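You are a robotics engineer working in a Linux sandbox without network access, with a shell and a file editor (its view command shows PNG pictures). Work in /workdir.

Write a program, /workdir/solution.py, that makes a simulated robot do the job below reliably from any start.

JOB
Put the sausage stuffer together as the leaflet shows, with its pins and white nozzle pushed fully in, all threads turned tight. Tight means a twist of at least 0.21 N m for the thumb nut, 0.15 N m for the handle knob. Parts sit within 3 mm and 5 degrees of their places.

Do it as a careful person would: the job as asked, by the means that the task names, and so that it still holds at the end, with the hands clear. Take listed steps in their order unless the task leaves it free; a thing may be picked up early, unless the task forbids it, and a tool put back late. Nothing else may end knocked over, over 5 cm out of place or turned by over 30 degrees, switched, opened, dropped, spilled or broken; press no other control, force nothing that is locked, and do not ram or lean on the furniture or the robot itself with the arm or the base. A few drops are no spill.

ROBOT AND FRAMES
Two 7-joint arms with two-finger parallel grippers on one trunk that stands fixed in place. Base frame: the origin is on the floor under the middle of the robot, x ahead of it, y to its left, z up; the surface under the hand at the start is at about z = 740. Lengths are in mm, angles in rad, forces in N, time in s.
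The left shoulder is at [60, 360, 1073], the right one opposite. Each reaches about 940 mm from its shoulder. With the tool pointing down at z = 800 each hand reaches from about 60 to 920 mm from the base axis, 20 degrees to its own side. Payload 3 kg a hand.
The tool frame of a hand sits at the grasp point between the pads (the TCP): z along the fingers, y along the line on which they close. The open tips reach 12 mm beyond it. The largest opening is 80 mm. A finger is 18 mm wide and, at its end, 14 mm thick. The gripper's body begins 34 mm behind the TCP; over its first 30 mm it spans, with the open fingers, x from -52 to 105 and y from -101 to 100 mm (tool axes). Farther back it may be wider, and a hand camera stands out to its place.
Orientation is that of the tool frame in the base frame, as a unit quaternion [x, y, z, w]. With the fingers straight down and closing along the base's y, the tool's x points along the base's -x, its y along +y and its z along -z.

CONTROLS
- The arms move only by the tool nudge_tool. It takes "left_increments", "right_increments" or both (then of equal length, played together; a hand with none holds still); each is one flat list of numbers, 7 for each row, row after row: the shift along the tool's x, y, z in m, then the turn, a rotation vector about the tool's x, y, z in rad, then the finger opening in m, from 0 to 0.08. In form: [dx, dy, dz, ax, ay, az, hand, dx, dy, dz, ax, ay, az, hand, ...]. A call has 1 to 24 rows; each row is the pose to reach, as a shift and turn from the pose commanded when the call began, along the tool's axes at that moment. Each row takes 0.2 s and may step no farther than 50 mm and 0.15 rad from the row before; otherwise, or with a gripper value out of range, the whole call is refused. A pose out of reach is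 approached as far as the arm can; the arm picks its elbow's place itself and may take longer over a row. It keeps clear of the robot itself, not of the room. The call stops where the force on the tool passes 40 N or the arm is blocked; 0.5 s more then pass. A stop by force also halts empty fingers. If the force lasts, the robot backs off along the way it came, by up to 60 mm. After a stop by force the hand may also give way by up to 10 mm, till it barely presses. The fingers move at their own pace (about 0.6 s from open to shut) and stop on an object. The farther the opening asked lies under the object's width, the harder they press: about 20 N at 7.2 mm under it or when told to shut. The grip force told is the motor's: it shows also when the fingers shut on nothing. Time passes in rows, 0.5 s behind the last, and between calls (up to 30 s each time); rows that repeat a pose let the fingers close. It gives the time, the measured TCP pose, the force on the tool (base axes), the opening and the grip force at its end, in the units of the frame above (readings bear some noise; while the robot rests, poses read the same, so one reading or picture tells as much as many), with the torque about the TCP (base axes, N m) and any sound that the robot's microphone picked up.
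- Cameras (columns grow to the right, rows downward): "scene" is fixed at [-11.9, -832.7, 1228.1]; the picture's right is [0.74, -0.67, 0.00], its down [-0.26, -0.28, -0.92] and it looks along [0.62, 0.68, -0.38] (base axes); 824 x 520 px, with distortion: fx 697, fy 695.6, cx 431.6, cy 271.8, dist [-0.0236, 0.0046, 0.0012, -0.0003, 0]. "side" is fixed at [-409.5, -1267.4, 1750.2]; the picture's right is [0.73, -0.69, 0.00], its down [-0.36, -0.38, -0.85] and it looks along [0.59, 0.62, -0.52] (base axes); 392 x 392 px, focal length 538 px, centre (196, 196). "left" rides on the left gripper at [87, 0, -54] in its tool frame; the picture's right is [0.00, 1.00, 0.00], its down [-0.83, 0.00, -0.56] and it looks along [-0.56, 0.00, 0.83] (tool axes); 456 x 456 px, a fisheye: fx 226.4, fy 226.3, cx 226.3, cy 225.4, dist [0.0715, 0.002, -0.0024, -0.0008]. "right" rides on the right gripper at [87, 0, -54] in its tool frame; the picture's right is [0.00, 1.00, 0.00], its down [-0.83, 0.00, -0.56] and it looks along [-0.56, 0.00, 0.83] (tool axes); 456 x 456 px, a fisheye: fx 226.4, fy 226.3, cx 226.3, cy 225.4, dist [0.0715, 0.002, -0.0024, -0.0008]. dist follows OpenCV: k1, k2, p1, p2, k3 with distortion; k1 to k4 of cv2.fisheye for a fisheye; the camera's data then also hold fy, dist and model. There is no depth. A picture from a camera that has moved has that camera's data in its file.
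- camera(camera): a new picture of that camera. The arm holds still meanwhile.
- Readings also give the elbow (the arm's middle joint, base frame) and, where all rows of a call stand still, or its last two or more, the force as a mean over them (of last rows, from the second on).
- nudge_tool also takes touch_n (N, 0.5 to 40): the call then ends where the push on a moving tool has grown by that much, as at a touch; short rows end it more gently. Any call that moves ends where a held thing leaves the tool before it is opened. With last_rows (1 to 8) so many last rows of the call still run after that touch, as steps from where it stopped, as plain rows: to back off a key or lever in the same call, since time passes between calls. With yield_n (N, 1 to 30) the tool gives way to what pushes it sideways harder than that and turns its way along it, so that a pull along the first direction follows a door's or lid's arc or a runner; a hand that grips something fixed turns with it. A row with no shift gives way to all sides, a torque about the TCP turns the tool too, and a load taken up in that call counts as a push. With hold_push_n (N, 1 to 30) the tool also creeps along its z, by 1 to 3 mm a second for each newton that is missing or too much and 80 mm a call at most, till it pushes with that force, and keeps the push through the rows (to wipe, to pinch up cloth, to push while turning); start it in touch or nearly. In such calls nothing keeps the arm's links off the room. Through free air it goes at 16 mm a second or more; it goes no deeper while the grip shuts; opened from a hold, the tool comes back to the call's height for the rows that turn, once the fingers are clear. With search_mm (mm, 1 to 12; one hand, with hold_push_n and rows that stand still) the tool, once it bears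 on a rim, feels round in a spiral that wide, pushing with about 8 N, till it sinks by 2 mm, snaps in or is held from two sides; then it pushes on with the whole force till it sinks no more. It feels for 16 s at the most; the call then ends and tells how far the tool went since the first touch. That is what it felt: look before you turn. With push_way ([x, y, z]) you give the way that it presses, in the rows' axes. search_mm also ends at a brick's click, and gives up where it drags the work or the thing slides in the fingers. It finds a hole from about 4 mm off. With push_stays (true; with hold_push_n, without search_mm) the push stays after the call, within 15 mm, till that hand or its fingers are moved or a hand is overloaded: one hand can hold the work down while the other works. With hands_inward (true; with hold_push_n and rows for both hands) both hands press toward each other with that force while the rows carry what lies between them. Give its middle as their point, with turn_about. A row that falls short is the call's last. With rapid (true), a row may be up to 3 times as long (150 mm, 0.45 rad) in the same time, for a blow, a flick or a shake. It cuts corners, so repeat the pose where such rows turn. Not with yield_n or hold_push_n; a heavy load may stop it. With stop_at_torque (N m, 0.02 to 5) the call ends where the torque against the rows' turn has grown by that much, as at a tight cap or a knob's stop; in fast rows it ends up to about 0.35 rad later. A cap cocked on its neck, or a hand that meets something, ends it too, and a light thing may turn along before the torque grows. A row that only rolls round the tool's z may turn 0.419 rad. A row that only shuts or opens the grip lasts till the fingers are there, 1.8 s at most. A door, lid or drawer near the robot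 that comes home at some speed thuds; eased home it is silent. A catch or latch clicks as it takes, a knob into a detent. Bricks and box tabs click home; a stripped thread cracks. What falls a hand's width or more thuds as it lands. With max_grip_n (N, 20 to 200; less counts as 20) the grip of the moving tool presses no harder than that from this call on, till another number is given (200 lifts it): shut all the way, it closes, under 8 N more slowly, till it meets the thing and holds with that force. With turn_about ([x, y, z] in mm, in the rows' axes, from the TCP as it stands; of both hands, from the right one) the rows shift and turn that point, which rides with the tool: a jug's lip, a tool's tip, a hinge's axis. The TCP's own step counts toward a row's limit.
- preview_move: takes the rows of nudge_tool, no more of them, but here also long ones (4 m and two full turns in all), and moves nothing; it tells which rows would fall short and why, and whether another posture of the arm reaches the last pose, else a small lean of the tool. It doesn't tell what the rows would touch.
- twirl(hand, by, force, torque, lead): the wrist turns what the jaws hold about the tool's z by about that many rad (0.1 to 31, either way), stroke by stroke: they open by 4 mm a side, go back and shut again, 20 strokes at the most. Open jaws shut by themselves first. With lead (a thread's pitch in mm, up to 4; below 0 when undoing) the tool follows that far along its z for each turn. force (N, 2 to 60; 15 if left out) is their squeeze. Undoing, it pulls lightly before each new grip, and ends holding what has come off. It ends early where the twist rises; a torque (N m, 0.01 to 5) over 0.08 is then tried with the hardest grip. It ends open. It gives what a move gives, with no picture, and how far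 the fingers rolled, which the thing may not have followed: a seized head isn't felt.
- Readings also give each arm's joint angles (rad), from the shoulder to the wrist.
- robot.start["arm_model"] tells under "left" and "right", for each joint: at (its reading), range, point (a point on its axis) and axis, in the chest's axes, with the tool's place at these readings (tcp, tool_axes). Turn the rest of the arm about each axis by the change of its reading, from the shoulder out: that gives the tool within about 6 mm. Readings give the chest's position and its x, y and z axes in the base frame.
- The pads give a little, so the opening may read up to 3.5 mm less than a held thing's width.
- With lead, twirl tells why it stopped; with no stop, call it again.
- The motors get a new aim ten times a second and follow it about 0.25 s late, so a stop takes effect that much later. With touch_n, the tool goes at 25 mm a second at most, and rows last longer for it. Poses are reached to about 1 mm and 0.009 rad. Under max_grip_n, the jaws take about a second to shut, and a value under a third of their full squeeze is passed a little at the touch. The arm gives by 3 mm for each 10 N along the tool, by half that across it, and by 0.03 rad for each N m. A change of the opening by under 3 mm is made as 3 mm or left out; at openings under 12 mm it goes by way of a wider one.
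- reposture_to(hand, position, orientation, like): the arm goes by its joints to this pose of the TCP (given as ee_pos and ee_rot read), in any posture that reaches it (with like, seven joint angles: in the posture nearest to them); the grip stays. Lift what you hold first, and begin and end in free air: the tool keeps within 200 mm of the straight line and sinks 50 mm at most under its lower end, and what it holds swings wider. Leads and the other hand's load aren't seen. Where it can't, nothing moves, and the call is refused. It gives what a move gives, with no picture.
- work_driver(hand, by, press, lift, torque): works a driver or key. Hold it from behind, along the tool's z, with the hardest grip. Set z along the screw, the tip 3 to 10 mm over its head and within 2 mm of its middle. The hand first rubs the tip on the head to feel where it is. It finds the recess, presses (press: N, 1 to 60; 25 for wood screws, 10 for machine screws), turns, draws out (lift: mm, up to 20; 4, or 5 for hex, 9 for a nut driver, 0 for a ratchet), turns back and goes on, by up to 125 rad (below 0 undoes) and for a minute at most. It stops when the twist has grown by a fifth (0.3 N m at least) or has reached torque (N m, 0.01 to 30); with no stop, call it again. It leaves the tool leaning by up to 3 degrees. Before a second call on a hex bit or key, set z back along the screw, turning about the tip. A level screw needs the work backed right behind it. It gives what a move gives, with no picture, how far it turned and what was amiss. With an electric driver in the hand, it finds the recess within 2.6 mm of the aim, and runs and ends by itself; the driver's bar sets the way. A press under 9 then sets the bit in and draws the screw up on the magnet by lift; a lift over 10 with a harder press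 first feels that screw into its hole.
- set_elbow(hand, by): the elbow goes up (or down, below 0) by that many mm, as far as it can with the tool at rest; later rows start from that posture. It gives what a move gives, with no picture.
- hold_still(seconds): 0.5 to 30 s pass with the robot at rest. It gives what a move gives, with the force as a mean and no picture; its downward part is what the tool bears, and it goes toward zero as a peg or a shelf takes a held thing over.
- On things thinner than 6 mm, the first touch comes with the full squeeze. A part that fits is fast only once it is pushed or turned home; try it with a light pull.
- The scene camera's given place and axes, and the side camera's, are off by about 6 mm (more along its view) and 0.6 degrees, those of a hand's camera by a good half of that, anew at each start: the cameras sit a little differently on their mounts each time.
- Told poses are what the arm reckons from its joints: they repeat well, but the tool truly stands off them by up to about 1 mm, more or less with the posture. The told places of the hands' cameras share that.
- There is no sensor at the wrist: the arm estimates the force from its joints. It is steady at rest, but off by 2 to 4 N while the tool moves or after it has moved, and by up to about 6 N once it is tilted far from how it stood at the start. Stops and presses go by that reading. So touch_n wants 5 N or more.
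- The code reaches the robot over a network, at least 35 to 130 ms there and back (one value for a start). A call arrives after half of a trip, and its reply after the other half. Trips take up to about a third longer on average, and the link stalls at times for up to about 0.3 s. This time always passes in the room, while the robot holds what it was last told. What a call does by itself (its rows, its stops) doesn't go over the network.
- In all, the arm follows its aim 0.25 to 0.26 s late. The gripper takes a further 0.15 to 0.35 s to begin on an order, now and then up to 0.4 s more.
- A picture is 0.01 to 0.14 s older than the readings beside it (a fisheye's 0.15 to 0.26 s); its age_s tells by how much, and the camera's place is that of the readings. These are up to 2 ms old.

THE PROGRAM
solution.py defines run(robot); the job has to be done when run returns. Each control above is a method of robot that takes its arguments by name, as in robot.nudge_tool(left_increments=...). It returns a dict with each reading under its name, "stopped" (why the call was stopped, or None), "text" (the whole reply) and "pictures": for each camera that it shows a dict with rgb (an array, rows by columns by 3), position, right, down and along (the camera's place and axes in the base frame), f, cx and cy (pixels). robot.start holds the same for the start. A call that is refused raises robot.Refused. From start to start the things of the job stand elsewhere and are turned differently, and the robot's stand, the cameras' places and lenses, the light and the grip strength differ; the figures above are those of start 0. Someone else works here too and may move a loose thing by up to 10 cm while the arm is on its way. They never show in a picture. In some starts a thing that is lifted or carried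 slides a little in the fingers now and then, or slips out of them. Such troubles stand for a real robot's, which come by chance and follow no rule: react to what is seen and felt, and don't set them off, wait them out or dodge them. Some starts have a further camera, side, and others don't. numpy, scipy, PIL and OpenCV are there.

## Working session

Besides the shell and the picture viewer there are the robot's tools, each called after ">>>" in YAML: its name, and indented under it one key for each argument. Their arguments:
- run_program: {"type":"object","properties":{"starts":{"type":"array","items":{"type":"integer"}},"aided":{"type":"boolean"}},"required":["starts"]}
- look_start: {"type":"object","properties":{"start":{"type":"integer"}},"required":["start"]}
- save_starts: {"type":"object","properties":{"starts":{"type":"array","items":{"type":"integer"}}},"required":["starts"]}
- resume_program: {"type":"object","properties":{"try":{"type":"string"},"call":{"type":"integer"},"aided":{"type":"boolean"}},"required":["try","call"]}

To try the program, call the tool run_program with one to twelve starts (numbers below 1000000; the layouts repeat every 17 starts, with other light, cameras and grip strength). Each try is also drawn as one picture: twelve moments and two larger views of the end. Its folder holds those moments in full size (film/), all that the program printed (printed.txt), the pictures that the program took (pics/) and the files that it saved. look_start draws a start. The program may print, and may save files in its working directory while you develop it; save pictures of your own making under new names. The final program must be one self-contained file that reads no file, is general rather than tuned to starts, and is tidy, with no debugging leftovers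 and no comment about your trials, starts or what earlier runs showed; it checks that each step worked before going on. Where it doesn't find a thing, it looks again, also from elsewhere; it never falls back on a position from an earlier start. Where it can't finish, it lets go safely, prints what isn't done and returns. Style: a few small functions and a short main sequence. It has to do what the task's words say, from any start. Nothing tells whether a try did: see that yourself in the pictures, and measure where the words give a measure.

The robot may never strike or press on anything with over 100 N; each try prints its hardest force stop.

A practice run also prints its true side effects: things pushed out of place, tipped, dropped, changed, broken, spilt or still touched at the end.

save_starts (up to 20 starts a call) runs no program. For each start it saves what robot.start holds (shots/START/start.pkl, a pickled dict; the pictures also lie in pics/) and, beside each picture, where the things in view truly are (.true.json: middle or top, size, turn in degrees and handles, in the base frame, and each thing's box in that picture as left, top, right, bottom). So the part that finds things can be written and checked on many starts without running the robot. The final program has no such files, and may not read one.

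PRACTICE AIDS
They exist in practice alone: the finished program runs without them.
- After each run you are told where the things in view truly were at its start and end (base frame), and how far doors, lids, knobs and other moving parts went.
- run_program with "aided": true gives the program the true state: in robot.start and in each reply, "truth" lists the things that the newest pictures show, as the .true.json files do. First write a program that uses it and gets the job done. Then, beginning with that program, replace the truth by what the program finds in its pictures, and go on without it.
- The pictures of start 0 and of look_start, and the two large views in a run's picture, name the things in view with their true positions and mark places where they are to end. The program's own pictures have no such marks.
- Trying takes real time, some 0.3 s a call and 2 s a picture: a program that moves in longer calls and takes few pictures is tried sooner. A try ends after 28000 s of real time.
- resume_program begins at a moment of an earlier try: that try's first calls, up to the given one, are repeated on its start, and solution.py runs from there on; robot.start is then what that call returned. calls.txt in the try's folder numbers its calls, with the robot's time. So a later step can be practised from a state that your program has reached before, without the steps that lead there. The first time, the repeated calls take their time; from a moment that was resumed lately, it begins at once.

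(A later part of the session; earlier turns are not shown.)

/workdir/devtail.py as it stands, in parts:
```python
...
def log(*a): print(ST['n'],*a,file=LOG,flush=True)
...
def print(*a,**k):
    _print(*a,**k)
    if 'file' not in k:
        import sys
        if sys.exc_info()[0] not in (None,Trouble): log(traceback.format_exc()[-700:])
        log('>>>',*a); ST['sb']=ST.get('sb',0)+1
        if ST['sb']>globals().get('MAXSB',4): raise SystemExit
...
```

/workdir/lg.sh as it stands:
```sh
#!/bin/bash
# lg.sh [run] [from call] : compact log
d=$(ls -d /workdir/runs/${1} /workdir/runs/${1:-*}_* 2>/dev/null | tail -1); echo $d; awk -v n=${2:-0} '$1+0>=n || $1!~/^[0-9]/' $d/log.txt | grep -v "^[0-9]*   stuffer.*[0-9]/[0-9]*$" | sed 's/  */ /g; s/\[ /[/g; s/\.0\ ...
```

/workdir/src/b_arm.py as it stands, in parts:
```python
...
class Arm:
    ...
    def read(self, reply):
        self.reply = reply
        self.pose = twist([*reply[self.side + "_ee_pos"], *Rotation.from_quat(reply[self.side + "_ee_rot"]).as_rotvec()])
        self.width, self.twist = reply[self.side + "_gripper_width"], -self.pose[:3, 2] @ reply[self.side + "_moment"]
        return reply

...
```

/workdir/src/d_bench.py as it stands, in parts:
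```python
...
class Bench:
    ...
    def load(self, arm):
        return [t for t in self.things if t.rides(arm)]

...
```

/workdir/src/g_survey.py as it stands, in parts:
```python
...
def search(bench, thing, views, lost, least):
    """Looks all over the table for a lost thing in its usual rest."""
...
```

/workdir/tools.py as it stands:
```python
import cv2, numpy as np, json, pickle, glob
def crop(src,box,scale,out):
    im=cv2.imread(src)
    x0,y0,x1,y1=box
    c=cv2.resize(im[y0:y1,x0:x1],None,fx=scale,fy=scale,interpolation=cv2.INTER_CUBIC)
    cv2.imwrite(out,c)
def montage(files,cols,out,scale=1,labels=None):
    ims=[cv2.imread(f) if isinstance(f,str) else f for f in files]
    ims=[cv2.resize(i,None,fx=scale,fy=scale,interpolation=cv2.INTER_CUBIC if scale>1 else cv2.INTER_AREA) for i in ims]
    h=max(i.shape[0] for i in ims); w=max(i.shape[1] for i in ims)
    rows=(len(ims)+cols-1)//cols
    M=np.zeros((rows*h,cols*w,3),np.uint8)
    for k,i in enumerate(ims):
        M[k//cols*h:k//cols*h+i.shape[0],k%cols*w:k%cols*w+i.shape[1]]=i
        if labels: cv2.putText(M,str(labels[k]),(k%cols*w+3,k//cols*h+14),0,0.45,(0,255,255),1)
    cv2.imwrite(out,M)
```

View /workdir/runs/065_start48/film.png

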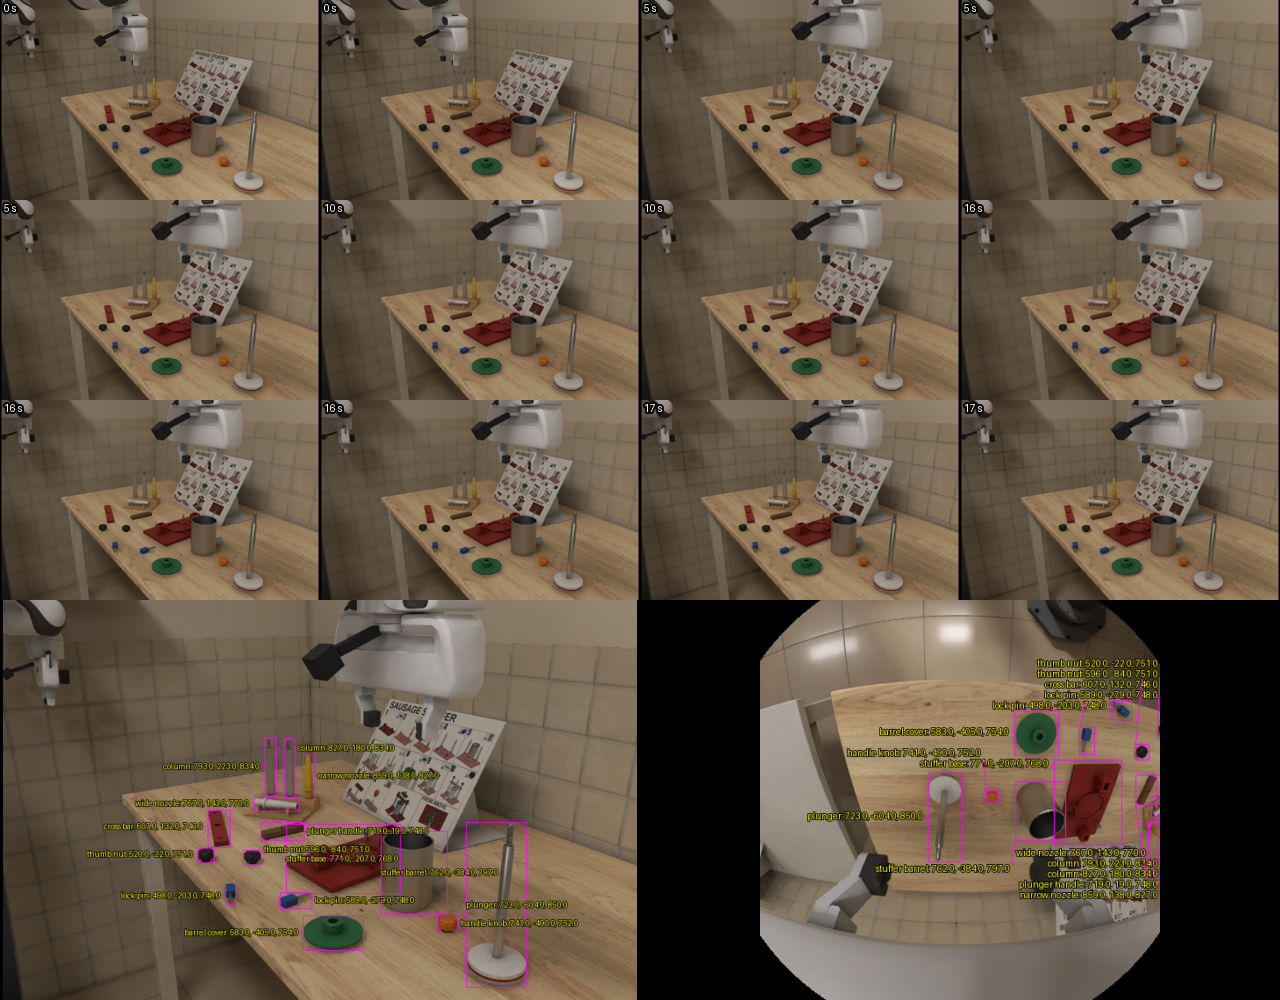

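```bash
cd /workdir; python - <<'E'
import json,glob,numpy as np,re
S={}
for f in glob.glob('runs/*/pics/000_left.json')+glob.glob('shots/*/pics/000_left.json'):
    k=int(re.search(r'(?:start|shots/)(\d+)',f).group(1))
    if k in S and 'shots' not in f: continue
    try:
        l=json.load(open(f)); r=json.load(open(f.replace('left','right')))
    except Exception: continue
    S[k]=(np.round(np.array(l['position'])+[87,0,-54]),np.round(l['along'],1),np.round(np.array(r['position'])+[87,0,-54]))
for k in sorted(S): print(k,S[k][0],S[k][2], '' if abs(S[k][1][0]-.55)<.1 else S[k][1],end=' | ' if k%3!=2 else '\n')
E
```

```text
0 [ 571.  334. 1072.] [ 578. -167. 1010.]  | 1 [ 588.  234. 1031.] [ 628. -302.  988.]  | 2 [ 579.  327. 1013.] [ 633. -261. 1027.] 
3 [ 545.  256. 1013.] [ 635. -134. 1036.]  | 4 [ 459.  340. 1083.] [ 536. -115. 1006.]  | 5 [ 556.  328. 1026.] [ 612. -126. 1066.] 
6 [ 587.  361. 1081.] [ 506. -155. 1073.]  | 7 [ 575.  252. 1007.] [ 629. -276. 1006.]  | 8 [ 523.  179. 1080.] [ 516. -198. 1094.] 
9 [ 552.  225. 1037.] [ 569. -256. 1053.]  | 10 [ 543.  387. 1048.] [ 604. -203. 1060.]  | 11 [ 469.  251. 1067.] [ 619. -178. 1090.] 
12 [508. 252. 984.] [ 584. -297.  998.]  | 13 [ 473.  206. 1068.] [ 600. -253. 1092.]  | 14 [ 661.  216. 1081.] [ 640. -241. 1048.] 
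15 [ 546.  354. 1026.] [ 543. -201. 1033.]  | 16 [ 528.  266. 1027.] [ 508. -214.  991.]  | 17 [ 592.  318. 1016.] [ 512. -218. 1013.] 
18 [ 618.  239. 1065.] [ 484. -209. 1063.]  | 19 [ 485.  265. 1063.] [ 618. -209. 1019.]  | 20 [ 445.  268. 1028.] [ 532. -117.  994.] 
21 [ 552.  332. 1016.] [ 545. -112. 1048.]  | 22 [ 547.  263. 1059.] [ 634. -174.  994.]  | 23 [ 455.  307. 1066.] [ 584. -140. 1070.] 
24 [ 486.  240. 1069.] [ 628. -211. 1031.]  | 25 [ 548.  143. 1061.] [ 580. -235. 1065.]  | 26 [ 605.  165. 1006.] [ 469. -265. 1004.] 
27 [495. 284. 996.] [ 608. -105. 1026.]  | 28 [ 576.  328. 1089.] [ 511. -197. 1046.]  | 29 [ 604.  180. 1029.] [ 522. -195. 1064.] 
30 [ 641.  235. 1032.] [ 590. -287. 1010.]  | 31 [ 545.  215. 1085.] [ 519. -232. 1079.]  | 32 [ 602.  311. 1027.] [ 550. -176. 1072.] 
34 [ 485.  182. 1004.] [ 598. -186. 1042.]  | 35 [ 500.  281. 1079.] [ 648. -217. 1005.] 
36 [ 450.  251. 1002.] [ 525. -259. 1076.]  | 37 [ 469.  233. 1051.] [ 656. -163. 1092.]  | 38 [ 483.  287. 1068.] [ 610. -199. 1042.] 
39 [ 479.  287. 1073.] [ 681. -142. 1059.]  | 40 [ 558.  330. 1033.] [ 530. -135. 1084.]  | 41 [587. 310. 995.] [ 598. -222. 1080.] 
42 [603. 167. 994.] [ 516. -191. 1075.]  | 43 [ 552.  244. 1045.] [ 579. -335. 1046.]  | 44 [438. 307. 991.] [ 514. -152. 1054.] 
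45 [ 466.  247. 1072.] [ 631. -191. 1016.]  | 46 [ 619.  195. 1052.] [ 512. -197. 1000.]  | 47 [ 604.  230. 1035.] [ 602. -335. 1076.] 
48 [372. 642. 983.] [ 569. -198. 1050.]  | 49 [ 520.  305. 1013.] [ 568. -184.  987.]  | 50 [516. 265. 995.] [ 566. -200. 1067.] 
```

```bash
cd /workdir; ./lg.sh 065_start46 0 190 400 | awk '$1>=330 && $1<=760' | grep -v "held\|locate\|take True" | head -90
```

```text
333 stuffer [0 -0.4 0.1 -0] 0.65/1682 barrel [0.4 0.6 0.6 0 -1 0.7] 0.60/482 col 0.03
333 TRUE barrel [-0.8 -14 73] y0 t0 z16.0;
333 STEP 6 white nozzle
333 PLAN white nozzle SEAT right from [640 137] grip 0 cost 3 t 542/672
341 feel left 0.4 free F [-0.6 -0.2 1.2]
347 stuffer [2 -1.9 0.3 0] 0.75/189 barrel [0.4 0.6 0.6 0 0 0.7] 0.00/0 col 0.00
350 stuffer [-0.4 0.1 0.2 0.4] 0.57/163 barrel [0.4 0.6 0.6 0 0 0.7] 0.18/32 col 0.00
353 stuffer [0.2 -0.1 -0.3 0.3] 0.54/193 barrel [0.4 0.6 0.6 0 0 0.7] 0.23/40 col 0.00
357 feel left 0.3 free F [-0.8 1.3 0.2]
361 stuffer [-0.2 -0.1 0.5 -0.7] 0.63/980 white nozzle [0.5 -1.6 0.1 -1.1 0.5 -0] 0.71/427 col 0.71
361 TRUE barrel [-0.8 -13 73] y0 t0 z16.0; white nozzle [0.7 -104 38] y67 t92 z21.0;
361 STEP 7 plunger
361 PLAN plunger SEAT right from [704 -597] grip 0 cost 0 t 583/720
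369 feel left 0 free F [-0.5 -0.6 1.8]
375 stuffer [-0.2 2.3 -0.8 -0] 0.60/1150 barrel [0.2 1.4 0.6 0 0 0.9] 0.79/161 col 0.38
378 stuffer [-0.3 -0.3 0.1 0.2] 0.60/1452 barrel [0.2 1.4 0.6 0 0 0.9] 0.60/183 col 0.21
381 stuffer [0.1 0.1 -0.2 -0.1] 0.58/1461 barrel [0.2 1.4 0.6 0 0 0.9] 0.58/185 col 0.18
386 feel left 2.7 free F [-1 0.2 3.9]
390 stuffer [-0.3 -0.1 0.1 -0.1] 0.60/2018 plunger [1.6 0.4 0.6 0.2 0.1 0] 0.61/146 col 0.00
390 TRUE barrel [-0.8 -13 73] y0 t0 z16.0; plunger [-1.1 1 130] y90 t0 z20.0;
390 STEP 8 cover
390 PLAN cover SEAT right from [523 -377] grip 0 cost 2 t 630/777
398 feel left -0.6 free F [-1.9 -1 1.6]
404 stuffer [-3.9 -1.5 0.1 -0.1] 0.60/1480 plunger [1.6 0.4 0.6 -0 -0 0] 0.38/122 col 0.00
407 stuffer [0 0.1 -0.3 -0.5] 0.61/503 plunger [1.7 0.3 0.6 -0 -0 0] 0.90/3 col 0.00
410 stuffer [-0.4 -0.7 -0.1 0.3] 0.67/170 plunger [1.7 0.3 0.6 -0 -0 0] 0.00/0 col 0.00
413 stuffer [-0.2 -0.1 0.2 0.1] 0.65/198 plunger [1.7 0.3 0.6 -0 -0 0] 0.00/0 col 0.00
418 feel left 10 touch F [-0.7 -2.9 1.8]
420 stuffer [0.9 -0.3 0.7 0] 0.56/1377 plunger [1.7 0.3 0.6 -0 -0 0] 0.21/221 col 0.00
425 feel left 2.9 touch F [-0.5 -0.1 -0.2]
429 stuffer [0.5 0.2 -0.7 -0.1] 0.59/1252 cover [-0.8 -1.7 0.6 -0.3 -0.2 0] 0.84/233 col 0.47
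429 TRUE cover [-2.1 1 138] y131 t0 z124.0;
429 STEP 9 bar
429 PLAN bar SEAT right from [513 138] grip 0 cost 11 t 690/865
440 feel left 0.8 free F [-0.9 -0.3 2.2]
447 stuffer [0 0 0 0] 0.36/44 plunger [1.7 0.3 0.6 -0 -0 0] 0.00/0 col 0.00
450 stuffer [1.5 -1.8 0.5 -0.2] 0.59/558 plunger [1.7 0.3 0.6 -0 -0 0] 0.47/124 col 0.00
453 stuffer [0 0 0 0] 0.61/95 plunger [1.7 0.3 0.6 -0 -0 0] 0.00/0 col 0.00
456 stuffer [0 0 0 0] 0.52/127 plunger [1.7 0.3 0.6 -0 -0 0] 0.00/0 col 0.00
460 feel left -0.7 free F [-1.6 -0.2 -0.1]
464 feel left 2.6 touch F [-0.7 -0.4 -0.1]
468 stuffer [0.1 0.1 -0.4 0.5] 0.72/1222 bar [-0.8 0.1 -0.2 -0 -0 -0.4] 0.80/451 col 0.70
468 TRUE bar [-1.1 -0 172] y179 t0 z166.0;
468 STEP 10 nut
468 PLAN nut SEAT right from [518 -100] grip 0 cost 2 t 761/944
477 feel left -0.9 free F [-1.1 0 2]
482 stuffer [-0.3 3.8 0.2 0] 0.73/1042 column [0.8 0.6 -0.2 0 0 0.5] 0.81/28 col 0.00
485 stuffer [0.1 -0.2 -0.1 -0.1] 0.67/1147 column [0.8 0.6 -0.2 0 0 0.5] 0.51/35 col 0.00
488 stuffer [0.1 0.1 0.1 0] 0.65/1104 column [0.8 0.6 -0.2 0 0 0.5] 0.42/22 col 0.00
492 feel left 3.1 free F [-1.1 -1.2 7.3]
497 stuffer [1.6 -0.7 0.4 -0.3] 0.57/2039 nut [-1.4 1.6 8 -0.4 -0.2 0] 0.45/174 col 0.73
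497 TRUE nut [-88.1 0.5 196] y-22 t0 z185.0;
500 stuffer [-2.7 0.4 -0.5 0.1] 0.57/1931 column [0.3 0.8 -0.2 0 0 0.8] 0.69/106 col 0.00
501 feel left 0.7 free F [-0.5 -1.5 1.8]
548 twirl the twist at the wrist rose to the torque asked for
554 twist True need 0.31 [(-0.06, 39.5), (0.22, 30.5), (0.51, 30.5), (0.53, 30.5)]
557 stuffer [1 0.1 -0 0.5] 0.64/1444 nut [-1.4 -1.3 0.7 -0.1 -0.4 -0] 0.47/174 col 0.68
557 TRUE nut [-87.1 0.5 189] y14 t0 z178.0;
557 STEP 11 nut
557 PLAN nut to [495 50] left from [533 -188] grip 1 cost 6 t 1098/1611
568 feel left -0.7 free F [-0.6 2.3 1]
575 feel left 5.4 touch F [0.7 2.4 2.2]
577 PLAN nut SEAT right from [495 50] grip 0 cost 2 t 1141/1670
588 feel left -0.2 free F [-1 -0.5 2.2]
594 stuffer [-0.3 1.6 -0.5 -0.5] 0.52/1408 column [0.2 0.4 -0.9 -0 0 -0.5] 0.82/141 col 0.00
597 stuffer [-0 -0.6 0.4 0.1] 0.54/1536 column [-0.5 0.3 -0.9 -0 -0 -0.2] 0.69/212 col 0.01
600 stuffer [0 0.2 -0.1 -0] 0.54/1520 column [-0.9 0.2 -0.9 -0 -0 -0.2] 0.77/200 col 0.01
604 feel left 3.6 touch F [-1.2 -0.2 1.9]
609 stuffer [2.2 -0.7 0.5 0.1] 0.47/1630 nut [0.2 1.2 8.4 -0.3 -0 0] 0.49/175 col 0.81
609 TRUE nut [-88.1 2.5 189] y14 t1 z178.0; nut [85.9 0.5 196] y22 t1 z185.0;
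612 stuffer [-3.5 -1.3 -0.5 -0.1] 0.50/1857 column [-0.8 -0.2 -0.9 -0 -0 0.1] 0.77/126 col 0.00
613 feel left 0.6 free F [-1.1 -0.6 1.9]
644 twirl the twist at the wrist rose to the torque asked for
649 twist True need 0.34 [(-0.05, 40.0), (0.38, 29.0), (0.39, 29.0)]
652 stuffer [0.3 1.3 -0.3 -0.1] 0.53/1554 nut [-0.6 -1.2 0.2 0.2 -0.2 -0] 0.38/174 col 0.73
652 TRUE nut [-87.1 1.5 189] y15 t1 z178.0; nut [87.9 1.5 189] y65 t1 z178.0;
652 STEP 12 handle
652 PLAN handle to [492 -50] left from [652 260] grip 0 cost 5 t 1427/2164
662 feel left -1.8 free F [-0.6 1.7 0.9]
669 feel left 2.3 free F [-0.3 1.9 2.7]
671 PLAN handle SEAT right from [492 -50] grip 0 cost 2 t 1462/2198
682 feel left -0.4 free F [-0.8 -0.7 1.5]
687 stuffer [1.8 1.2 0.1 0.3] 0.43/1025 plunger [1.7 0.3 0.6 -0 -0 0] 0.22/57 col 0.00
690 stuffer [0.2 -0.9 0.1 -0.4] 0.38/1455 plunger [1.7 0.3 0.6 -0 -0 0] 0.27/101 col 0.00
693 stuffer [-0.1 0.1 0.6 0.4] 0.38/1071 plunger [1.7 0.3 0.6 -0 -0 0] 0.00/0 col 0.00
696 stuffer [-0.1 0.4 -0.3 -0] 0.39/1104 plunger [1.7 0.3 0.6 -0 -0 0] 0.00/0 col 0.00
700 feel left 38.7 touch F [-1.8 -1 3.4]
702 stuffer [0.1 -0.2 0.2 0] 0.40/1100 plunger [1.7 0.3 0.6 -0 -0 0] 0.00/0 col 0.00
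707 feel left 38.4 touch F [0.3 -1.5 2.5]
712 feel left 38.5 touch F [-0.8 -0.5 4.1]
```

```bash
cd /workdir; ls runs/065_start50/ | grep -E "o07[4-9]"; sed -n 760,772p runs/065_start50/calls.txt | cut -c1-200; python - <<'E'
import cv2,glob,numpy as np
fs=['runs/065_start50/o0761_stuffer.jpg','runs/065_start50/o0770_stuffer.jpg']
cv2.imwrite('/tmp/a.png',np.hstack([cv2.imread(f) for f in fs]))
import pickle
s=pickle.load(open('runs/065_start50/m770.pkl','rb')); print(s['view']['opening'],s['view']['tool'][:3,3],[(u['name'],u['centre'],u['tilt']) for u in s['truth'] if 'plunger' in u['name'] or 'knob' in u['name']])
E
```

```text
o0742_locknob.jpg
o0745_locknob.jpg
o0752_heldknob.jpg
o0752_stuffer.jpg
o0755_heldknob.jpg
o0755_stuffer.jpg
o0758_heldknob.jpg
o0758_stuffer.jpg
o0761_heldknob.jpg
o0761_stuffer.jpg
o0770_stuffer.jpg
760 1536.3 s hold_still
761 1536.4 s camera
762 1537.7 s nudge_tool
763 1538.4 s nudge_tool
764 1539.2 s nudge_tool
765 1541.2 s nudge_tool
766 1543.5 s nudge_tool
767 1545.1 s nudge_tool
768 1546.1 s nudge_tool
769 1547.3 s hold_still
770 1547.4 s camera
771 1548.8 s nudge_tool
772 1553.0 s nudge_tool
49.6 [ 664.8  -44.1 1028.3] [('plunger', [669.0, -46.0, 911.0], 3), ('plunger handle', [673.0, -49.0, 998.0], 3), ('handle knob', [674.0, -49.0, 1025.0], 3)]
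```

View /tmp/a.png

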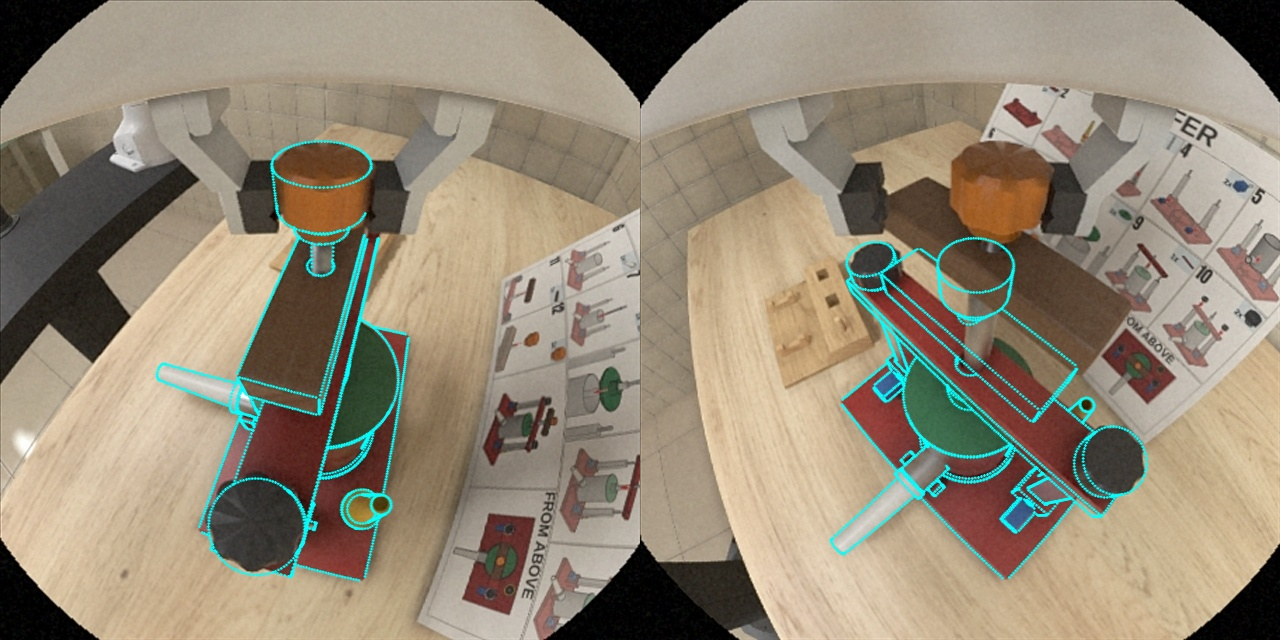

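```bash
cd /workdir; python - <<'E'
import pickle,numpy as np,glob
np.set_printoptions(precision=2,suppress=True,linewidth=200)
for d,fs in (('50',['h761','m770']),('43',['h738','m747']),('45',['h703','m712']),('39',None),('41',None),('42',None),('44',None),('47',None)):
    if fs is None:
        H=sorted(glob.glob(f'runs/065_start{d}/h*.pkl'),key=lambda f:int(f.split('/h')[1][:-4]))[-1]; n=int(H.split('/h')[1][:-4])
        M=min((f for f in glob.glob(f'runs/065_start{d}/m*.pkl') if int(f.split('/m')[1][:-4])>n),key=lambda f:int(f.split('/m')[1][:-4])); fs=[H.split('/')[-1][:-4],M.split('/')[-1][:-4]]
    for f in fs:
        s=pickle.load(open(f'runs/065_start{d}/{f}.pkl','rb')); T=s['view']['tool']
        print(d,f,s['view']['side'],T[:3,3],'z',T[:3,2],'yaw %.0f'%np.degrees(np.arctan2(-T[1,0],-T[0,0])),s['view']['opening'],[(u['centre'],u['tilt']) for u in s['truth'] if 'knob' in u['name']])
E
```

```text
50 h761 right [667.6 -46.7 999.2] z [ 0.    0.01 -1.  ] yaw 115 27.5 [([667.0, -45.0, 996.0], 1)]
50 m770 right [ 664.8  -44.1 1028.3] z [-0.01  0.01 -1.  ] yaw 56 49.6 [([674.0, -49.0, 1025.0], 3)]
43 h738 right [ 782.  -135.2  999.4] z [-0.  0. -1.] yaw 116 27.1 [([782.0, -135.0, 997.0], 0)]
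43 m747 right [ 780.1 -132.5 1027.7] z [-0.01 -0.   -1.  ] yaw 56 49.6 [([790.0, -138.0, 1026.0], 2)]
45 h703 right [722.5 -35.5 999.6] z [-0.01 -0.   -1.  ] yaw 114 27.3 [([722.0, -36.0, 997.0], 0)]
45 m712 right [ 723.3  -38.1 1028.6] z [-0. -0. -1.] yaw 54 49.5 [([714.0, -32.0, 1026.0], 2)]
39 h803 right [712.8 -30.3 994.6] z [-0.  0. -1.] yaw 99 27.6 [([713.0, -30.0, 991.0], 1)]
39 m813 right [ 712.4  -30.3 1033. ] z [-0.  0. -1.] yaw 39 50.6 [([713.0, -30.0, 985.0], 0)]
41 h772 right [ 615.8  -80.8 1001.3] z [-0.   -0.01 -1.  ] yaw 117 27.6 [([616.0, -80.0, 998.0], 0)]
41 m781 right [ 615.   -81.1 1044.3] z [ 0.  0. -1.] yaw 57 50.7 [([617.0, -81.0, 985.0], 0)]
42 h692 right [ 777.6 -162.1 1000.4] z [ 0. -0. -1.] yaw 107 27.7 [([777.0, -160.0, 997.0], 1)]
42 m701 right [ 777.1 -162.7 1032.5] z [-0. -0. -1.] yaw 48 50.9 [([778.0, -161.0, 985.0], 0)]
44 h869 right [586.2 -35.3 993.2] z [ 0. -0. -1.] yaw 101 27.5 [([586.0, -35.0, 992.0], 0)]
44 m879 right [ 586.4  -37.4 1031.8] z [-0. -0. -1.] yaw 41 50.5 [([586.0, -37.0, 985.0], 0)]
47 h1013 right [ 691.4 -190.3  994.4] z [-0.  0. -1.] yaw 104 26.1 [([691.0, -189.0, 991.0], 0)]
47 m1023 right [ 691.5 -190.9 1032.8] z [ 0. -0. -1.] yaw 44 51.1 [([692.0, -191.0, 985.0], 0)]
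```

```bash
cd /workdir; grep -n '"nut":\|"knob":' runs/058_start27/solution.py | grep grips | cut -c1-150; grep -n "place @ pose(UP" runs/058_start27/solution.py | head -3; ./lg.sh 065_start49 0 175 900 | awk '/STEP 9 bar/{f=1} f' | grep -v "stuffer\|held\|unwind\|search.*False\|SURVEY\|STEP\|feel" | sed 's/!! nudge_tool.*//; s/the commanded pose.*//' | grep -v "^[0-9]* $" | head -120
```

```text
857:    "nut": grips((0, 0, 18), [0], (0,), 30),
859:    "knob": grips((0, 0, 18), [0], (0,), 26.5),
868:    "nut": grips((0, 0, 18), [0], (-25, 25), 30) + turning_grip("nut", 1, 17, 30) + turning_grip("nut", 2, 5, 30),
869:    "knob": grips((0, 0, 18), [0], (-25, 25), 26.5) + turning_grip("knob", 1, 17, 26.5) + turning_grip("knob", 2, 7, 26.5),
970:        T = base @ seat.place @ pose(UP * 3, yaw) @ grip.tool
378 PLAN bar SEAT left from [589 234] grip 0 cost 13 t 588/748
383 locate bar [0.1 0.5 0 -0.1] 0.87/311 col 0.76 e [1 1 0] t0
386 locate bar [-2.1 -0.7 0 0.1] 0.30/491 col 0.39 e [22 72 0] t0
386 take None width 56.2
386 >>> Setback: the bar is no longer where it was
413 search bar True [610.4 303 740] up 1.00 0.71/831 col 0.73 e [-0 1 0] t0
414 ELBOW [332.0, 418.0, 1244.1] [727.5, 346.7, 904.7]
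415 ELBOW [336.0, 431.0, 1232.2] [721.9, 352.5, 878.3]
425 examine bar True at [610.9 302.8 746] tip 0 0.78/777 col 0.62 e [-1 1 0] t0
425 PLAN bar SEAT left from [611 303] grip 0 cost 11 t 666/812
431 locate bar [-0.3 0.2 0 0] 0.83/309 col 0.61 e [-1 1 0] t0
434 locate bar [0.6 -0 0 -0] 0.85/494 col 0.45 e [-1 1 0] t0
438 take True width 31.7
443 >>> Setback: the left arm stopped: it cannot get there
463 examine bar True at [564.2 125.3 746] tip 0 0.75/777 col 0.61 e [-0 1 0] t0
502 examine bar True at [564 125.5 746] tip 0 0.75/777 col 0.64 e [-0 1 0] t0
502 PLAN bar SEAT right from [564 125] grip 0 cost 9 t 804/933
508 locate bar [1 -1.4 0 -0.2] 0.85/311 col 0.82 e [-1 -0 0] t0
511 locate bar [0.4 0.2 0 0.1] 0.88/496 col 0.69 e [-1 -1 0] t0
515 take True width 31.7
538 TRUE bar [-0.3 1.1 172] y0 t0 z166.0;
538 PLAN nut to [644 -350] right from [482 -145] grip 0 cost 9 t 860/1048
541 locate nut [0.4 -1.3 0 -0] 0.52/87 col 0.78 e [-1 1 0] t0
544 locate nut [0.6 -0.4 0 -0] 0.46/117 col 0.63 e [-2 0 0] t0
548 take True width 31.2
589 examine nut True at [527.3 -255.3 750.8] tip 180 fill 0.74 0.31/395 col 0.34 e [-2 -3 1] t176
589 PLAN nut to [544 -411] right from [527 -255] grip 9 cost 422 t 968/1188
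595 locate nut [0.4 2.2 0 0] 0.40/110 col 0.73 e [-0 -3 1] t176
598 locate nut [0.3 -0.6 0 -0.4] 0.41/138 col 0.72 e [-1 -2 1] t176
602 take True width 29.4
619 examine nut True at [543.5 -426.2 750.8] tip 0 fill 0.72 0.44/451 col 0.47 e [-0 -1 0] t0
619 PLAN nut to [644 -350] right from [491 -10] grip 0 cost 8 t 1057/1302
626 locate nut [-0.3 -1.5 0 -0] 0.55/87 col 0.72 e [-2 -0 0] t0
629 locate nut [0 0.7 0 0] 0.41/117 col 0.59 e [-1 0 0] t0
633 take True width 31.7
665 search nut True [722.6 -268.9 740] up 1.00 0.73/243 col 0.58 e [0 1 0] t0
675 examine nut True at [723.2 -267.7 750.8] tip 0 fill 0.75 0.45/353 col 0.56 e [-0 -0 0] t0
686 examine nut True at [544.3 -425.9 750.8] tip 0 fill 0.70 0.45/393 col 0.43 e [-1 -1 0] t0
686 PLAN nut to [494 100] right from [723 -268] grip 0 cost 6 t 1211/1443
692 locate nut [-0 -1.8 0 0] 0.55/87 col 0.81 e [-1 1 0] t0
695 locate nut [0.2 0.1 0 0] 0.43/117 col 0.81 e [-2 1 0] t0
699 take True width 29.6
730 search nut True [809.6 -226.1 740] up 1.00 0.73/140 col 0.59 e [1 1 2] t51
744 examine nut True at [812.4 -225.3 753.8] tip 51 fill 0.76 0.44/386 col 0.50 e [-1 0 -1] t51
755 examine nut True at [543.8 -426.7 750.8] tip 0 fill 0.71 0.43/395 col 0.43 e [-1 -0 0] t0
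755 PLAN drag nut right [9.8 -54.1] cost 6
762 locate nut [-0.7 0.8 -1 0] 0.59/98 col 0.61 e [-3 -0 -1] t51
807 examine nut True at [821.7 -262.9 753.8] tip 51 fill 0.81 0.43/387 col 0.64 e [-2 -0 -1] t51
818 examine nut True at [543.9 -426.1 750.8] tip 0 fill 0.71 0.45/393 col 0.44 e [-1 -1 0] t0
818 PLAN nut to [494 100] right from [829 -258] grip 1 cost 8 t 1501/1729
824 locate nut [-0.1 0.3 0.1 0.6] 0.56/88 col 0.70 e [-1 -0 -1] t51
827 locate nut [-1.2 0.7 1.5 0.1] 0.42/118 col 0.80 e [1 0 -1] t51
831 take True width 29.4
851 examine nut True at [492.3 100 750.8] tip 0 fill 0.77 0.47/400 col 0.36 e [1 0 0] t0
851 PLAN nut to [644 -350] right from [492 100] grip 0 cost 8 t 1598/1868
857 locate nut [0.1 -3.1 0 0] 0.55/87 col 0.78 e [-2 -0 0] t0
860 locate nut [-0 0.2 0 0] 0.43/117 col 0.59 e [-2 -0 0] t0
864 take True width 31.9
872 PLAN nut to [494 100] right from [644 -350] grip 0 cost 6 t 1672/1978
875 locate nut [0.7 -1.9 0 0] 0.59/87 col 0.82 e [-1 1 0] t0
878 locate nut [0.2 1.5 0 0] 0.48/117 col 0.79 e [0 -0 0] t0
882 take True width 31.9
913 search nut True [626.8 -355.6 740] up 1.00 0.66/251 col 0.42 e [1 2 2] t51
924 examine nut True at [630 -353.6 753.8] tip 51 fill 0.74 0.46/403 col 0.47 e [-2 -0 -1] t51
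936 examine nut True at [544.6 -426.8 750.8] tip 0 fill 0.70 0.44/393 col 0.45 e [-2 -0 0] t0
936 PLAN nut to [494 100] right from [638 -350] grip 4 cost 8 t 1806/2135
942 locate nut [-0.1 1 0.1 0.6] 0.53/88 col 0.71 e [-1 -1 -1] t51
945 locate nut [0.3 0.4 -0.4 1] 0.43/109 col 0.74 e [-2 -1 -1] t51
949 take True width 29.4
969 examine nut True at [494.8 97.5 750.8] tip 0 fill 0.78 0.45/400 col 0.37 e [-1 1 0] t0
969 PLAN nut to [644 -350] right from [495 98] grip 0 cost 9 t 1910/2273
975 locate nut [1.1 -1.7 0 -0] 0.53/87 col 0.78 e [-2 0 0] t0
978 locate nut [0.3 -0.1 0 0] 0.44/117 col 0.61 e [-2 -0 0] t0
982 take True width 30.4
990 PLAN nut to [494 100] right from [644 -350] grip 0 cost 6 t 1983/2388
993 locate nut [-0.1 -1.3 0 -0] 0.54/87 col 0.82 e [-1 1 0] t0
996 locate nut [0.3 -0 0 0] 0.40/117 col 0.82 e [-1 1 0] t0
1000 take True width 29.6
1008 PLAN nut to [644 -350] right from [494 100] grip 0 cost 9 t 2043/2493
1011 locate nut [-0.5 -1.2 0 -0] 0.51/87 col 0.76 e [-1 1 0] t0
1014 locate nut [0.2 0.6 0 0] 0.41/117 col 0.61 e [-1 0 0] t0
1018 take True width 29.4
1026 PLAN nut to [494 100] right from [644 -350] grip 0 cost 6 t 2103/2608
1029 locate nut [0.1 -0.9 0 -0] 0.53/87 col 0.82 e [-2 1 0] t0
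1032 locate nut [-0.6 -0 0 0] 0.44/175 col 0.82 e [-1 1 0] t0
1036 take True width 29.6
1044 PLAN nut to [644 -350] right from [494 100] grip 0 cost 9 t 2163/2721
1047 locate nut [0 -1.1 0 0] 0.49/87 col 0.77 e [-2 1 0] t0
1050 locate nut [0.3 -0 0 0] 0.41/117 col 0.61 e [-2 1 0] t0
1054 take True width 29.4
1062 PLAN nut to [494 100] right from [644 -350] grip 0 cost 6 t 2221/2833
1065 locate nut [-0 -0.9 0 -0] 0.51/87 col 0.80 e [-1 1 0] t0
1068 locate nut [-0.2 -0.4 0 0] 0.40/117 col 0.82 e [-1 1 0] t0
1072 take True width 29.6
1080 PLAN nut to [644 -350] right from [494 100] grip 0 cost 9 t 2281/2935
1083 locate nut [-1 -1 0 -0] 0.50/87 col 0.75 e [-1 1 0] t0
1086 locate nut [0.4 0.2 0 0] 0.43/117 col 0.61 e [-1 1 0] t0
1090 take True width 29.6
1098 PLAN nut to [494 100] right from [644 -350] grip 0 cost 6 t 2341/3048
1101 locate nut [0 -0.7 0 -0] 0.54/87 col 0.80 e [-1 0 0] t0
1104 locate nut [-0.2 0.5 0 0] 0.42/117 col 0.79 e [-0 0 0] t0
1108 take True width 29.4
1116 PLAN nut to [644 -350] right from [494 100] grip 0 cost 9 t 2400/3149
1119 locate nut [-0.1 -2.2 0 0] 0.49/87 col 0.77 e [-2 0 0] t0
1122 locate nut [-0.1 1.7 0 0] 0.42/117 col 0.62 e [-1 0 0] t0
1126 take True width 29.6
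1134 PLAN nut to [494 100] right from [644 -350] grip 0 cost 6 t 2459/3249
1137 locate nut [-0.1 -1.5 0 0] 0.51/87 col 0.82 e [-1 1 0] t0
1140 locate nut [-0 1.9 0 0] 0.42/117 col 0.79 e [0 -0 0] t0
1144 take True width 29.4
1152 PLAN nut to [644 -350] right from [494 100] grip 0 cost 9 t 2519/3347
1155 locate nut [-1.2 -0.4 0 -0] 0.53/87 col 0.77 e [-1 0 0] t0
1158 locate nut [0.3 -0.4 0 0] 0.42/117 col 0.64 e [-2 -0 0] t0
1162 take True width 29.6
1170 >>> Setback: no way to bring the nut to its place
1207 examine nut True at [543.9 -425.9 750.8] tip 0 fill 0.71 0.47/394 col 0.44 e [-1 -1 0] t0
1207 PLAN nut to [494 100] right from [644 -350] grip 0 cost 6 t 2637/3489
1213 locate nut [-0 -1.3 0 0] 0.51/87 col 0.82 e [-1 1 0] t0
1216 locate nut [0.3 1.9 0 0] 0.42/117 col 0.81 e [-0 -0 0] t0
1220 take True width 29.4
```

```bash
cd /workdir; cat > v/drops.py <<'E'
import re,glob,sys,collections
S=collections.defaultdict(list)
for f in sorted(sum((glob.glob(f'/workdir/runs/{r}_*/log.txt') for r in sys.argv[1:]),[])):
    L=open(f).read().split('\n'); kind=None; cur=None
    for l in L:
        m=re.search(r'PLAN (.*?) (SEAT|to \[).*grip (\d+)',l)
        if m: kind=m.group(1); g=m.group(3); cur=None
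        m=re.search(r'^(\d+)\s+take (True|None) width ([\d.]+)',l)
        if m and kind: cur=[f.split('/')[-2][:3]+'/'+f.split('start')[1].split('/')[0],int(m.group(1)),float(m.group(3)),g,'']; S[kind].append(cur); 
        if '>>>' in l or 'TROUBLE' in l:
            if cur and ('left the tool' in l or 'not in the hand' in l): cur[4]='DROP+%d'%(int(l.split()[0])-cur[1])
            elif cur and cur[1]==int(l.split()[0]): S[kind].pop()
            cur=None
for k,v in S.items():
    print(k,len(v),'drops',[(c[0],c[2],'g'+c[3],c[4]) for c in v if c[4]])
    if k in('nut','knob'): print('    ok widths',sorted(collections.Counter(round(c[2]*2)/2 for c in v if not c[4]).items()))
E
python v/drops.py 058; echo; python v/drops.py 062 063; echo; python v/drops.py 065
```

```text
yellow nozzle 11 drops []
column 23 drops []
pin 41 drops []
barrel 15 drops [('058/29', 4.0, 'g0', 'DROP+1')]
white nozzle 12 drops []
plunger 10 drops []
cover 13 drops [('058/27', 0.0, 'g2', 'DROP+0'), ('058/28', 0.0, 'g0', 'DROP+0'), ('058/28', 0.0, 'g0', 'DROP+0')]
bar 15 drops [('058/26', 31.6, 'g0', 'DROP+1'), ('058/34', 31.6, 'g0', 'DROP+1'), ('058/37', 31.7, 'g0', 'DROP+1')]
nut 24 drops [('058/26', 30.6, 'g0', 'DROP+1'), ('058/34', 30.7, 'g0', 'DROP+1')]
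    ok widths [(29.5, 3), (30.0, 6), (30.5, 4), (31.0, 7), (31.5, 1), (32.0, 1)]
handle 10 drops []
knob 9 drops []
    ok widths [(26.0, 2), (27.0, 1), (27.5, 5), (28.0, 1)]

nut 27 drops [('062/12', 0.0, 'g0', 'DROP+0'), ('063/12', 29.3, 'g3', 'DROP+1'), ('063/12', 28.9, 'g0', 'DROP+1')]
    ok widths [(25.5, 1), (26.0, 1), (28.0, 1), (29.0, 5), (29.5, 5), (30.0, 1), (30.5, 1), (31.0, 6), (31.5, 2), (32.0, 1)]
handle 2 drops []
bar 2 drops []
cover 1 drops [('062/3', 28.8, 'g0', 'DROP+2')]
knob 5 drops [('062/3', 0.0, 'g3', 'DROP+0')]
    ok widths [(25.5, 1), (26.0, 1), (28.0, 1), (31.0, 1)]
plunger 1 drops []
pin 1 drops []

handle 16 drops []
yellow nozzle 11 drops []
column 23 drops []
pin 34 drops [('065/47', 17.6, 'g5', 'DROP+1')]
barrel 14 drops [('065/43', 4.2, 'g2', 'DROP+1')]
white nozzle 13 drops []
plunger 12 drops []
cover 11 drops []
bar 13 drops []
nut 47 drops [('065/49', 31.2, 'g0', 'DROP+1'), ('065/49', 31.7, 'g0', 'DROP+2'), ('065/49', 29.6, 'g0', 'DROP+1'), ('065/49', 31.9, 'g0', 'DROP+1'), ('065/49', 29.4, 'g0', 'DROP+1'), ('065/49', 30.8, 'g3', 'DROP+2'), ('065/49', 31.4, 'g0', 'DROP+1')]
    ok widths [(29.0, 1), (29.5, 21), (30.0, 1), (30.5, 4), (31.0, 1), (31.5, 5), (32.0, 7)]
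knob 10 drops [('065/47', 0.0, 'g0', 'DROP+0')]
    ok widths [(26.0, 1), (27.0, 1), (27.5, 6), (28.0, 1)]
```

```bash
cd /workdir; cat dev.py | head -50; cat v/q.py; cat sim.py; ls runs/065_start49/s*.pkl runs/065_start40/s*.pkl | tr '\n' ' ' | sed 's/runs.065_start//g'
```

```text
import glob,os
for _f in sorted(glob.glob('/workdir/src/[a-z]_*.py')): exec(compile(open(_f).read(),_f,'exec'))
import pickle
from tools import montage
class FakeArm:
    def __init__(s,side): s.side=side; s.mount=np.zeros(6)
def load_views(f):
    D=pickle.load(open(f,'rb')); A={k:FakeArm(k) for k in('left','right')}; V=[]
    for d in D:
        a=A[d['side']]; a.pose=np.eye(4); a.pose[:3,:3]=d['R']; a.pose[:3,3]=d['p']; a.width=d.get('open',80); V.append(View(a,d['pic']))
    return D,A,V
def overlay(v,show,things=None,size=500,gain=1.3,full=False,pad=10):
    things=show if things is None else things
    px=[v.project(apply(t.pose,visible_outline(v,t,things)[0])) for t in show]
    px=np.vstack(px+[np.zeros((0,2))])
    if full or len(px)==0: lo,hi=np.zeros(2),np.full(2,456.)
    else: lo=px.min(0)-pad; hi=px.max(0)+pad
    s=size/(hi-lo).max()
    M=np.array([[s,0,-lo[0]*s],[0,s,-lo[1]*s]])
    im=cv2.warpAffine(v.rgb,M,tuple(((hi-lo)*s).astype(int)),flags=cv2.INTER_CUBIC)
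    im=(255*np.clip(im/255,0,1)**(1/gain)).astype(np.uint8)[...,::-1].copy()
    for q in (px-lo)*s: cv2.circle(im,(int(q[0]*4),int(q[1]*4)),3,(255,255,0),-1,cv2.LINE_AA,2)
    return im[::-1,::-1].copy()
exec(open('/workdir/layouts.py').read())
np.set_printoptions(precision=2,suppress=True,linewidth=200)
def load_run(k,run='037'):
    D=pickle.load(open(f'/workdir/runs/{run}_start{k}/views.pkl','rb')); A={s:FakeArm(s) for s in('left','right')}; V=[]
    for d in D:
        a=A[d['side']]; a.pose=d['tool']; a.width=d['opening']; V.append(View(a,d['pic'])); V[-1].tag=d['tag']
    return A,V,things_from(truth_list(k))
def xyz(T): return np.r_[T[:3,3],np.degrees(untwist(T)[3:])]
def load_cal(k):
    A,V,T=load_run(k); m,TT=pickle.load(open(f'/workdir/v/m{k}.pkl','rb'))
    for s in A: A[s].mount=m[s]
    return A,V,[Thing(*t) for t in TT]
def topview(b,title='',s=0.5):
    im=np.full((int(850*s),int(1250*s),3),255,np.uint8)
    px=lambda p:(int((500-p[1])*s),int((1150-p[0])*s))
    for x in range(300,1151,100): cv2.line(im,px((x,500)),px((x,-750)),(230,230,230)); cv2.putText(im,str(x),px((x,500)),0,.3,(0,0,0))
    for y in range(-700,501,100): cv2.line(im,px((300,y)),px((1150,y)),(230,230,230)); cv2.putText(im,str(y),px((305,y)),0,.3,(0,0,0))
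    for t in b.things:
        for _,sh in t.model.solids:
            P=apply(t.pose@sh.frame,sh.edges(None,7)[0]); cv2.polylines(im,[cv2.convexHull(np.array([px(p) for p in P],np.int32))],True,(0,0,200) if t.kind in('base','leaflet','holder') else (150,0,0),1)
        if not t.on: cv2.putText(im,t.kind[:4],px(t.pose[:3,3]+[-12,10,0]),0,.35,(0,100,0))
    cv2.putText(im,title,(40,15),0,.5,(0,0,0)); return im
class FR: pass
def load_state(f):
    s=pickle.load(open(f,'rb')); r=FR(); r.start=pickle.load(open('/workdir/shots/0/start.pkl','rb')); b=Bench(r)
    b.things=[Thing(k,p) for k,p,_,_ in s['things']]; b.edge=s['edge']
    for t,(_,_,o,i) in zip(b.things,s['things']): t.ideal=i; t.on=None if o is None else (b.things[o] if isinstance(o,int) else b.arms[o=='left'])
exec(open('/workdir/sim.py').read().split("if __name__")[0])
def why(b,arm,T,opening,ignore):
    r=[(round(b.with_things([b.base,t]).room(arm,T,opening,[b.base]+list(ignore) if t is not b.base else ignore)),t.kind) for t in b.things if t not in ignore]
    return 'strain %.2f'%arm.strain(T),sorted(r)[:3]
def upto(b,kind):
    for seat in SEATS:
        if seat.kind==kind: return b
        t=next(t for t in b.loose() if t.kind==seat.kind); t.put(b.base.pose@seat.place,b.base)
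exec(open('/workdir/dev.py').read())
import time,sys
class FR: pass
def bench_for(k):
    f=sorted(glob.glob(f'/workdir/states/{k}.pkl'))
    if f: return load_state(f[0])
    r=FR(); r.start=pickle.load(open(f'/workdir/shots/{k%17}/start.pkl','rb'))
    f=sorted(glob.glob(f'/workdir/runs/*_start{k%17+17}/truth.pkl'))
    b=Bench(r); b.things=things_from(pickle.load(open(f[0],'rb'))['truth'] if f else truth_list(k))
    if not b.all('leaflet'): b.things.append(Thing('leaflet',pose((max(b.all('base')[0].pose[0,3]+250,900),-150,740),-90)))
    b.things.sort(key=lambda t:t.kind!='base'); b.edge=min(apply(t.pose,t.model.cloud)[:,0].min() for t in b.things); return b

if __name__=='__main__':
  for k in map(int,sys.argv[1:]):
    b=bench_for(k); t0=time.time()
    s=f'{k} base {b.base.pose[:2,3].round()} {heading(b.base.pose[:,0]):.0f}: '
    try:
      for seat in SEATS:
        for n in range(12):
            m=next_move(b,seat)
            if isinstance(m,Drag):
                s+='DRAG %s %s '%(m.thing.kind,m.shift[:2].round()); s+='(o%d c%.0f) '%(m.opening,m.cost); m.thing.put(shifted(m.thing.pose,m.shift)); continue
            s+='%s%s:%s%.0f '%('' if m.seat else '>',m.part.kind[:4],m.pick.arm.side[0],m.cost)
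            m.part.put(m.put.place,b.base if m.seat else None)
            if m.seat: break
        else: raise Trouble('loop')
        if seat.torque: q=strokes(b,seat); s+='(%s%d) '%(q.arm.side[0],q.sweep)
    except Trouble as e: s+='TROUBLE %s %s'%(seat.kind,e)
    print(s,'%.0fs'%(time.time()-t0),flush=True)
40/s118.pkl 40/s149.pkl 40/s180.pkl 40/s240.pkl 40/s28.pkl 40/s317.pkl 40/s343.pkl 40/s375.pkl 40/s406.pkl 40/s440.pkl 40/s468.pkl 40/s494.pkl 40/s520.pkl 40/s546.pkl 40/s574.pkl 40/s600.pkl 40/s626.pkl 40/s653.pkl 40/s66.pkl 40/s679.pkl 40/s705.pkl 49/s1207.pkl 49/s122.pkl 49/s1291.pkl 49/s1360.pkl 49/s1421.pkl 49/s1488.pkl 49/s151.pkl 49/s1546.pkl 49/s204.pkl 49/s254.pkl 49/s285.pkl 49/s315.pkl 49/s346.pkl 49/s378.pkl 49/s425.pkl 49/s502.pkl 49/s538.pkl 49/s55.pkl 49/s589.pkl 49/s686.pkl 49/s755.pkl 49/s818.pkl 49/s85.pkl 49/s936.pkl 
```

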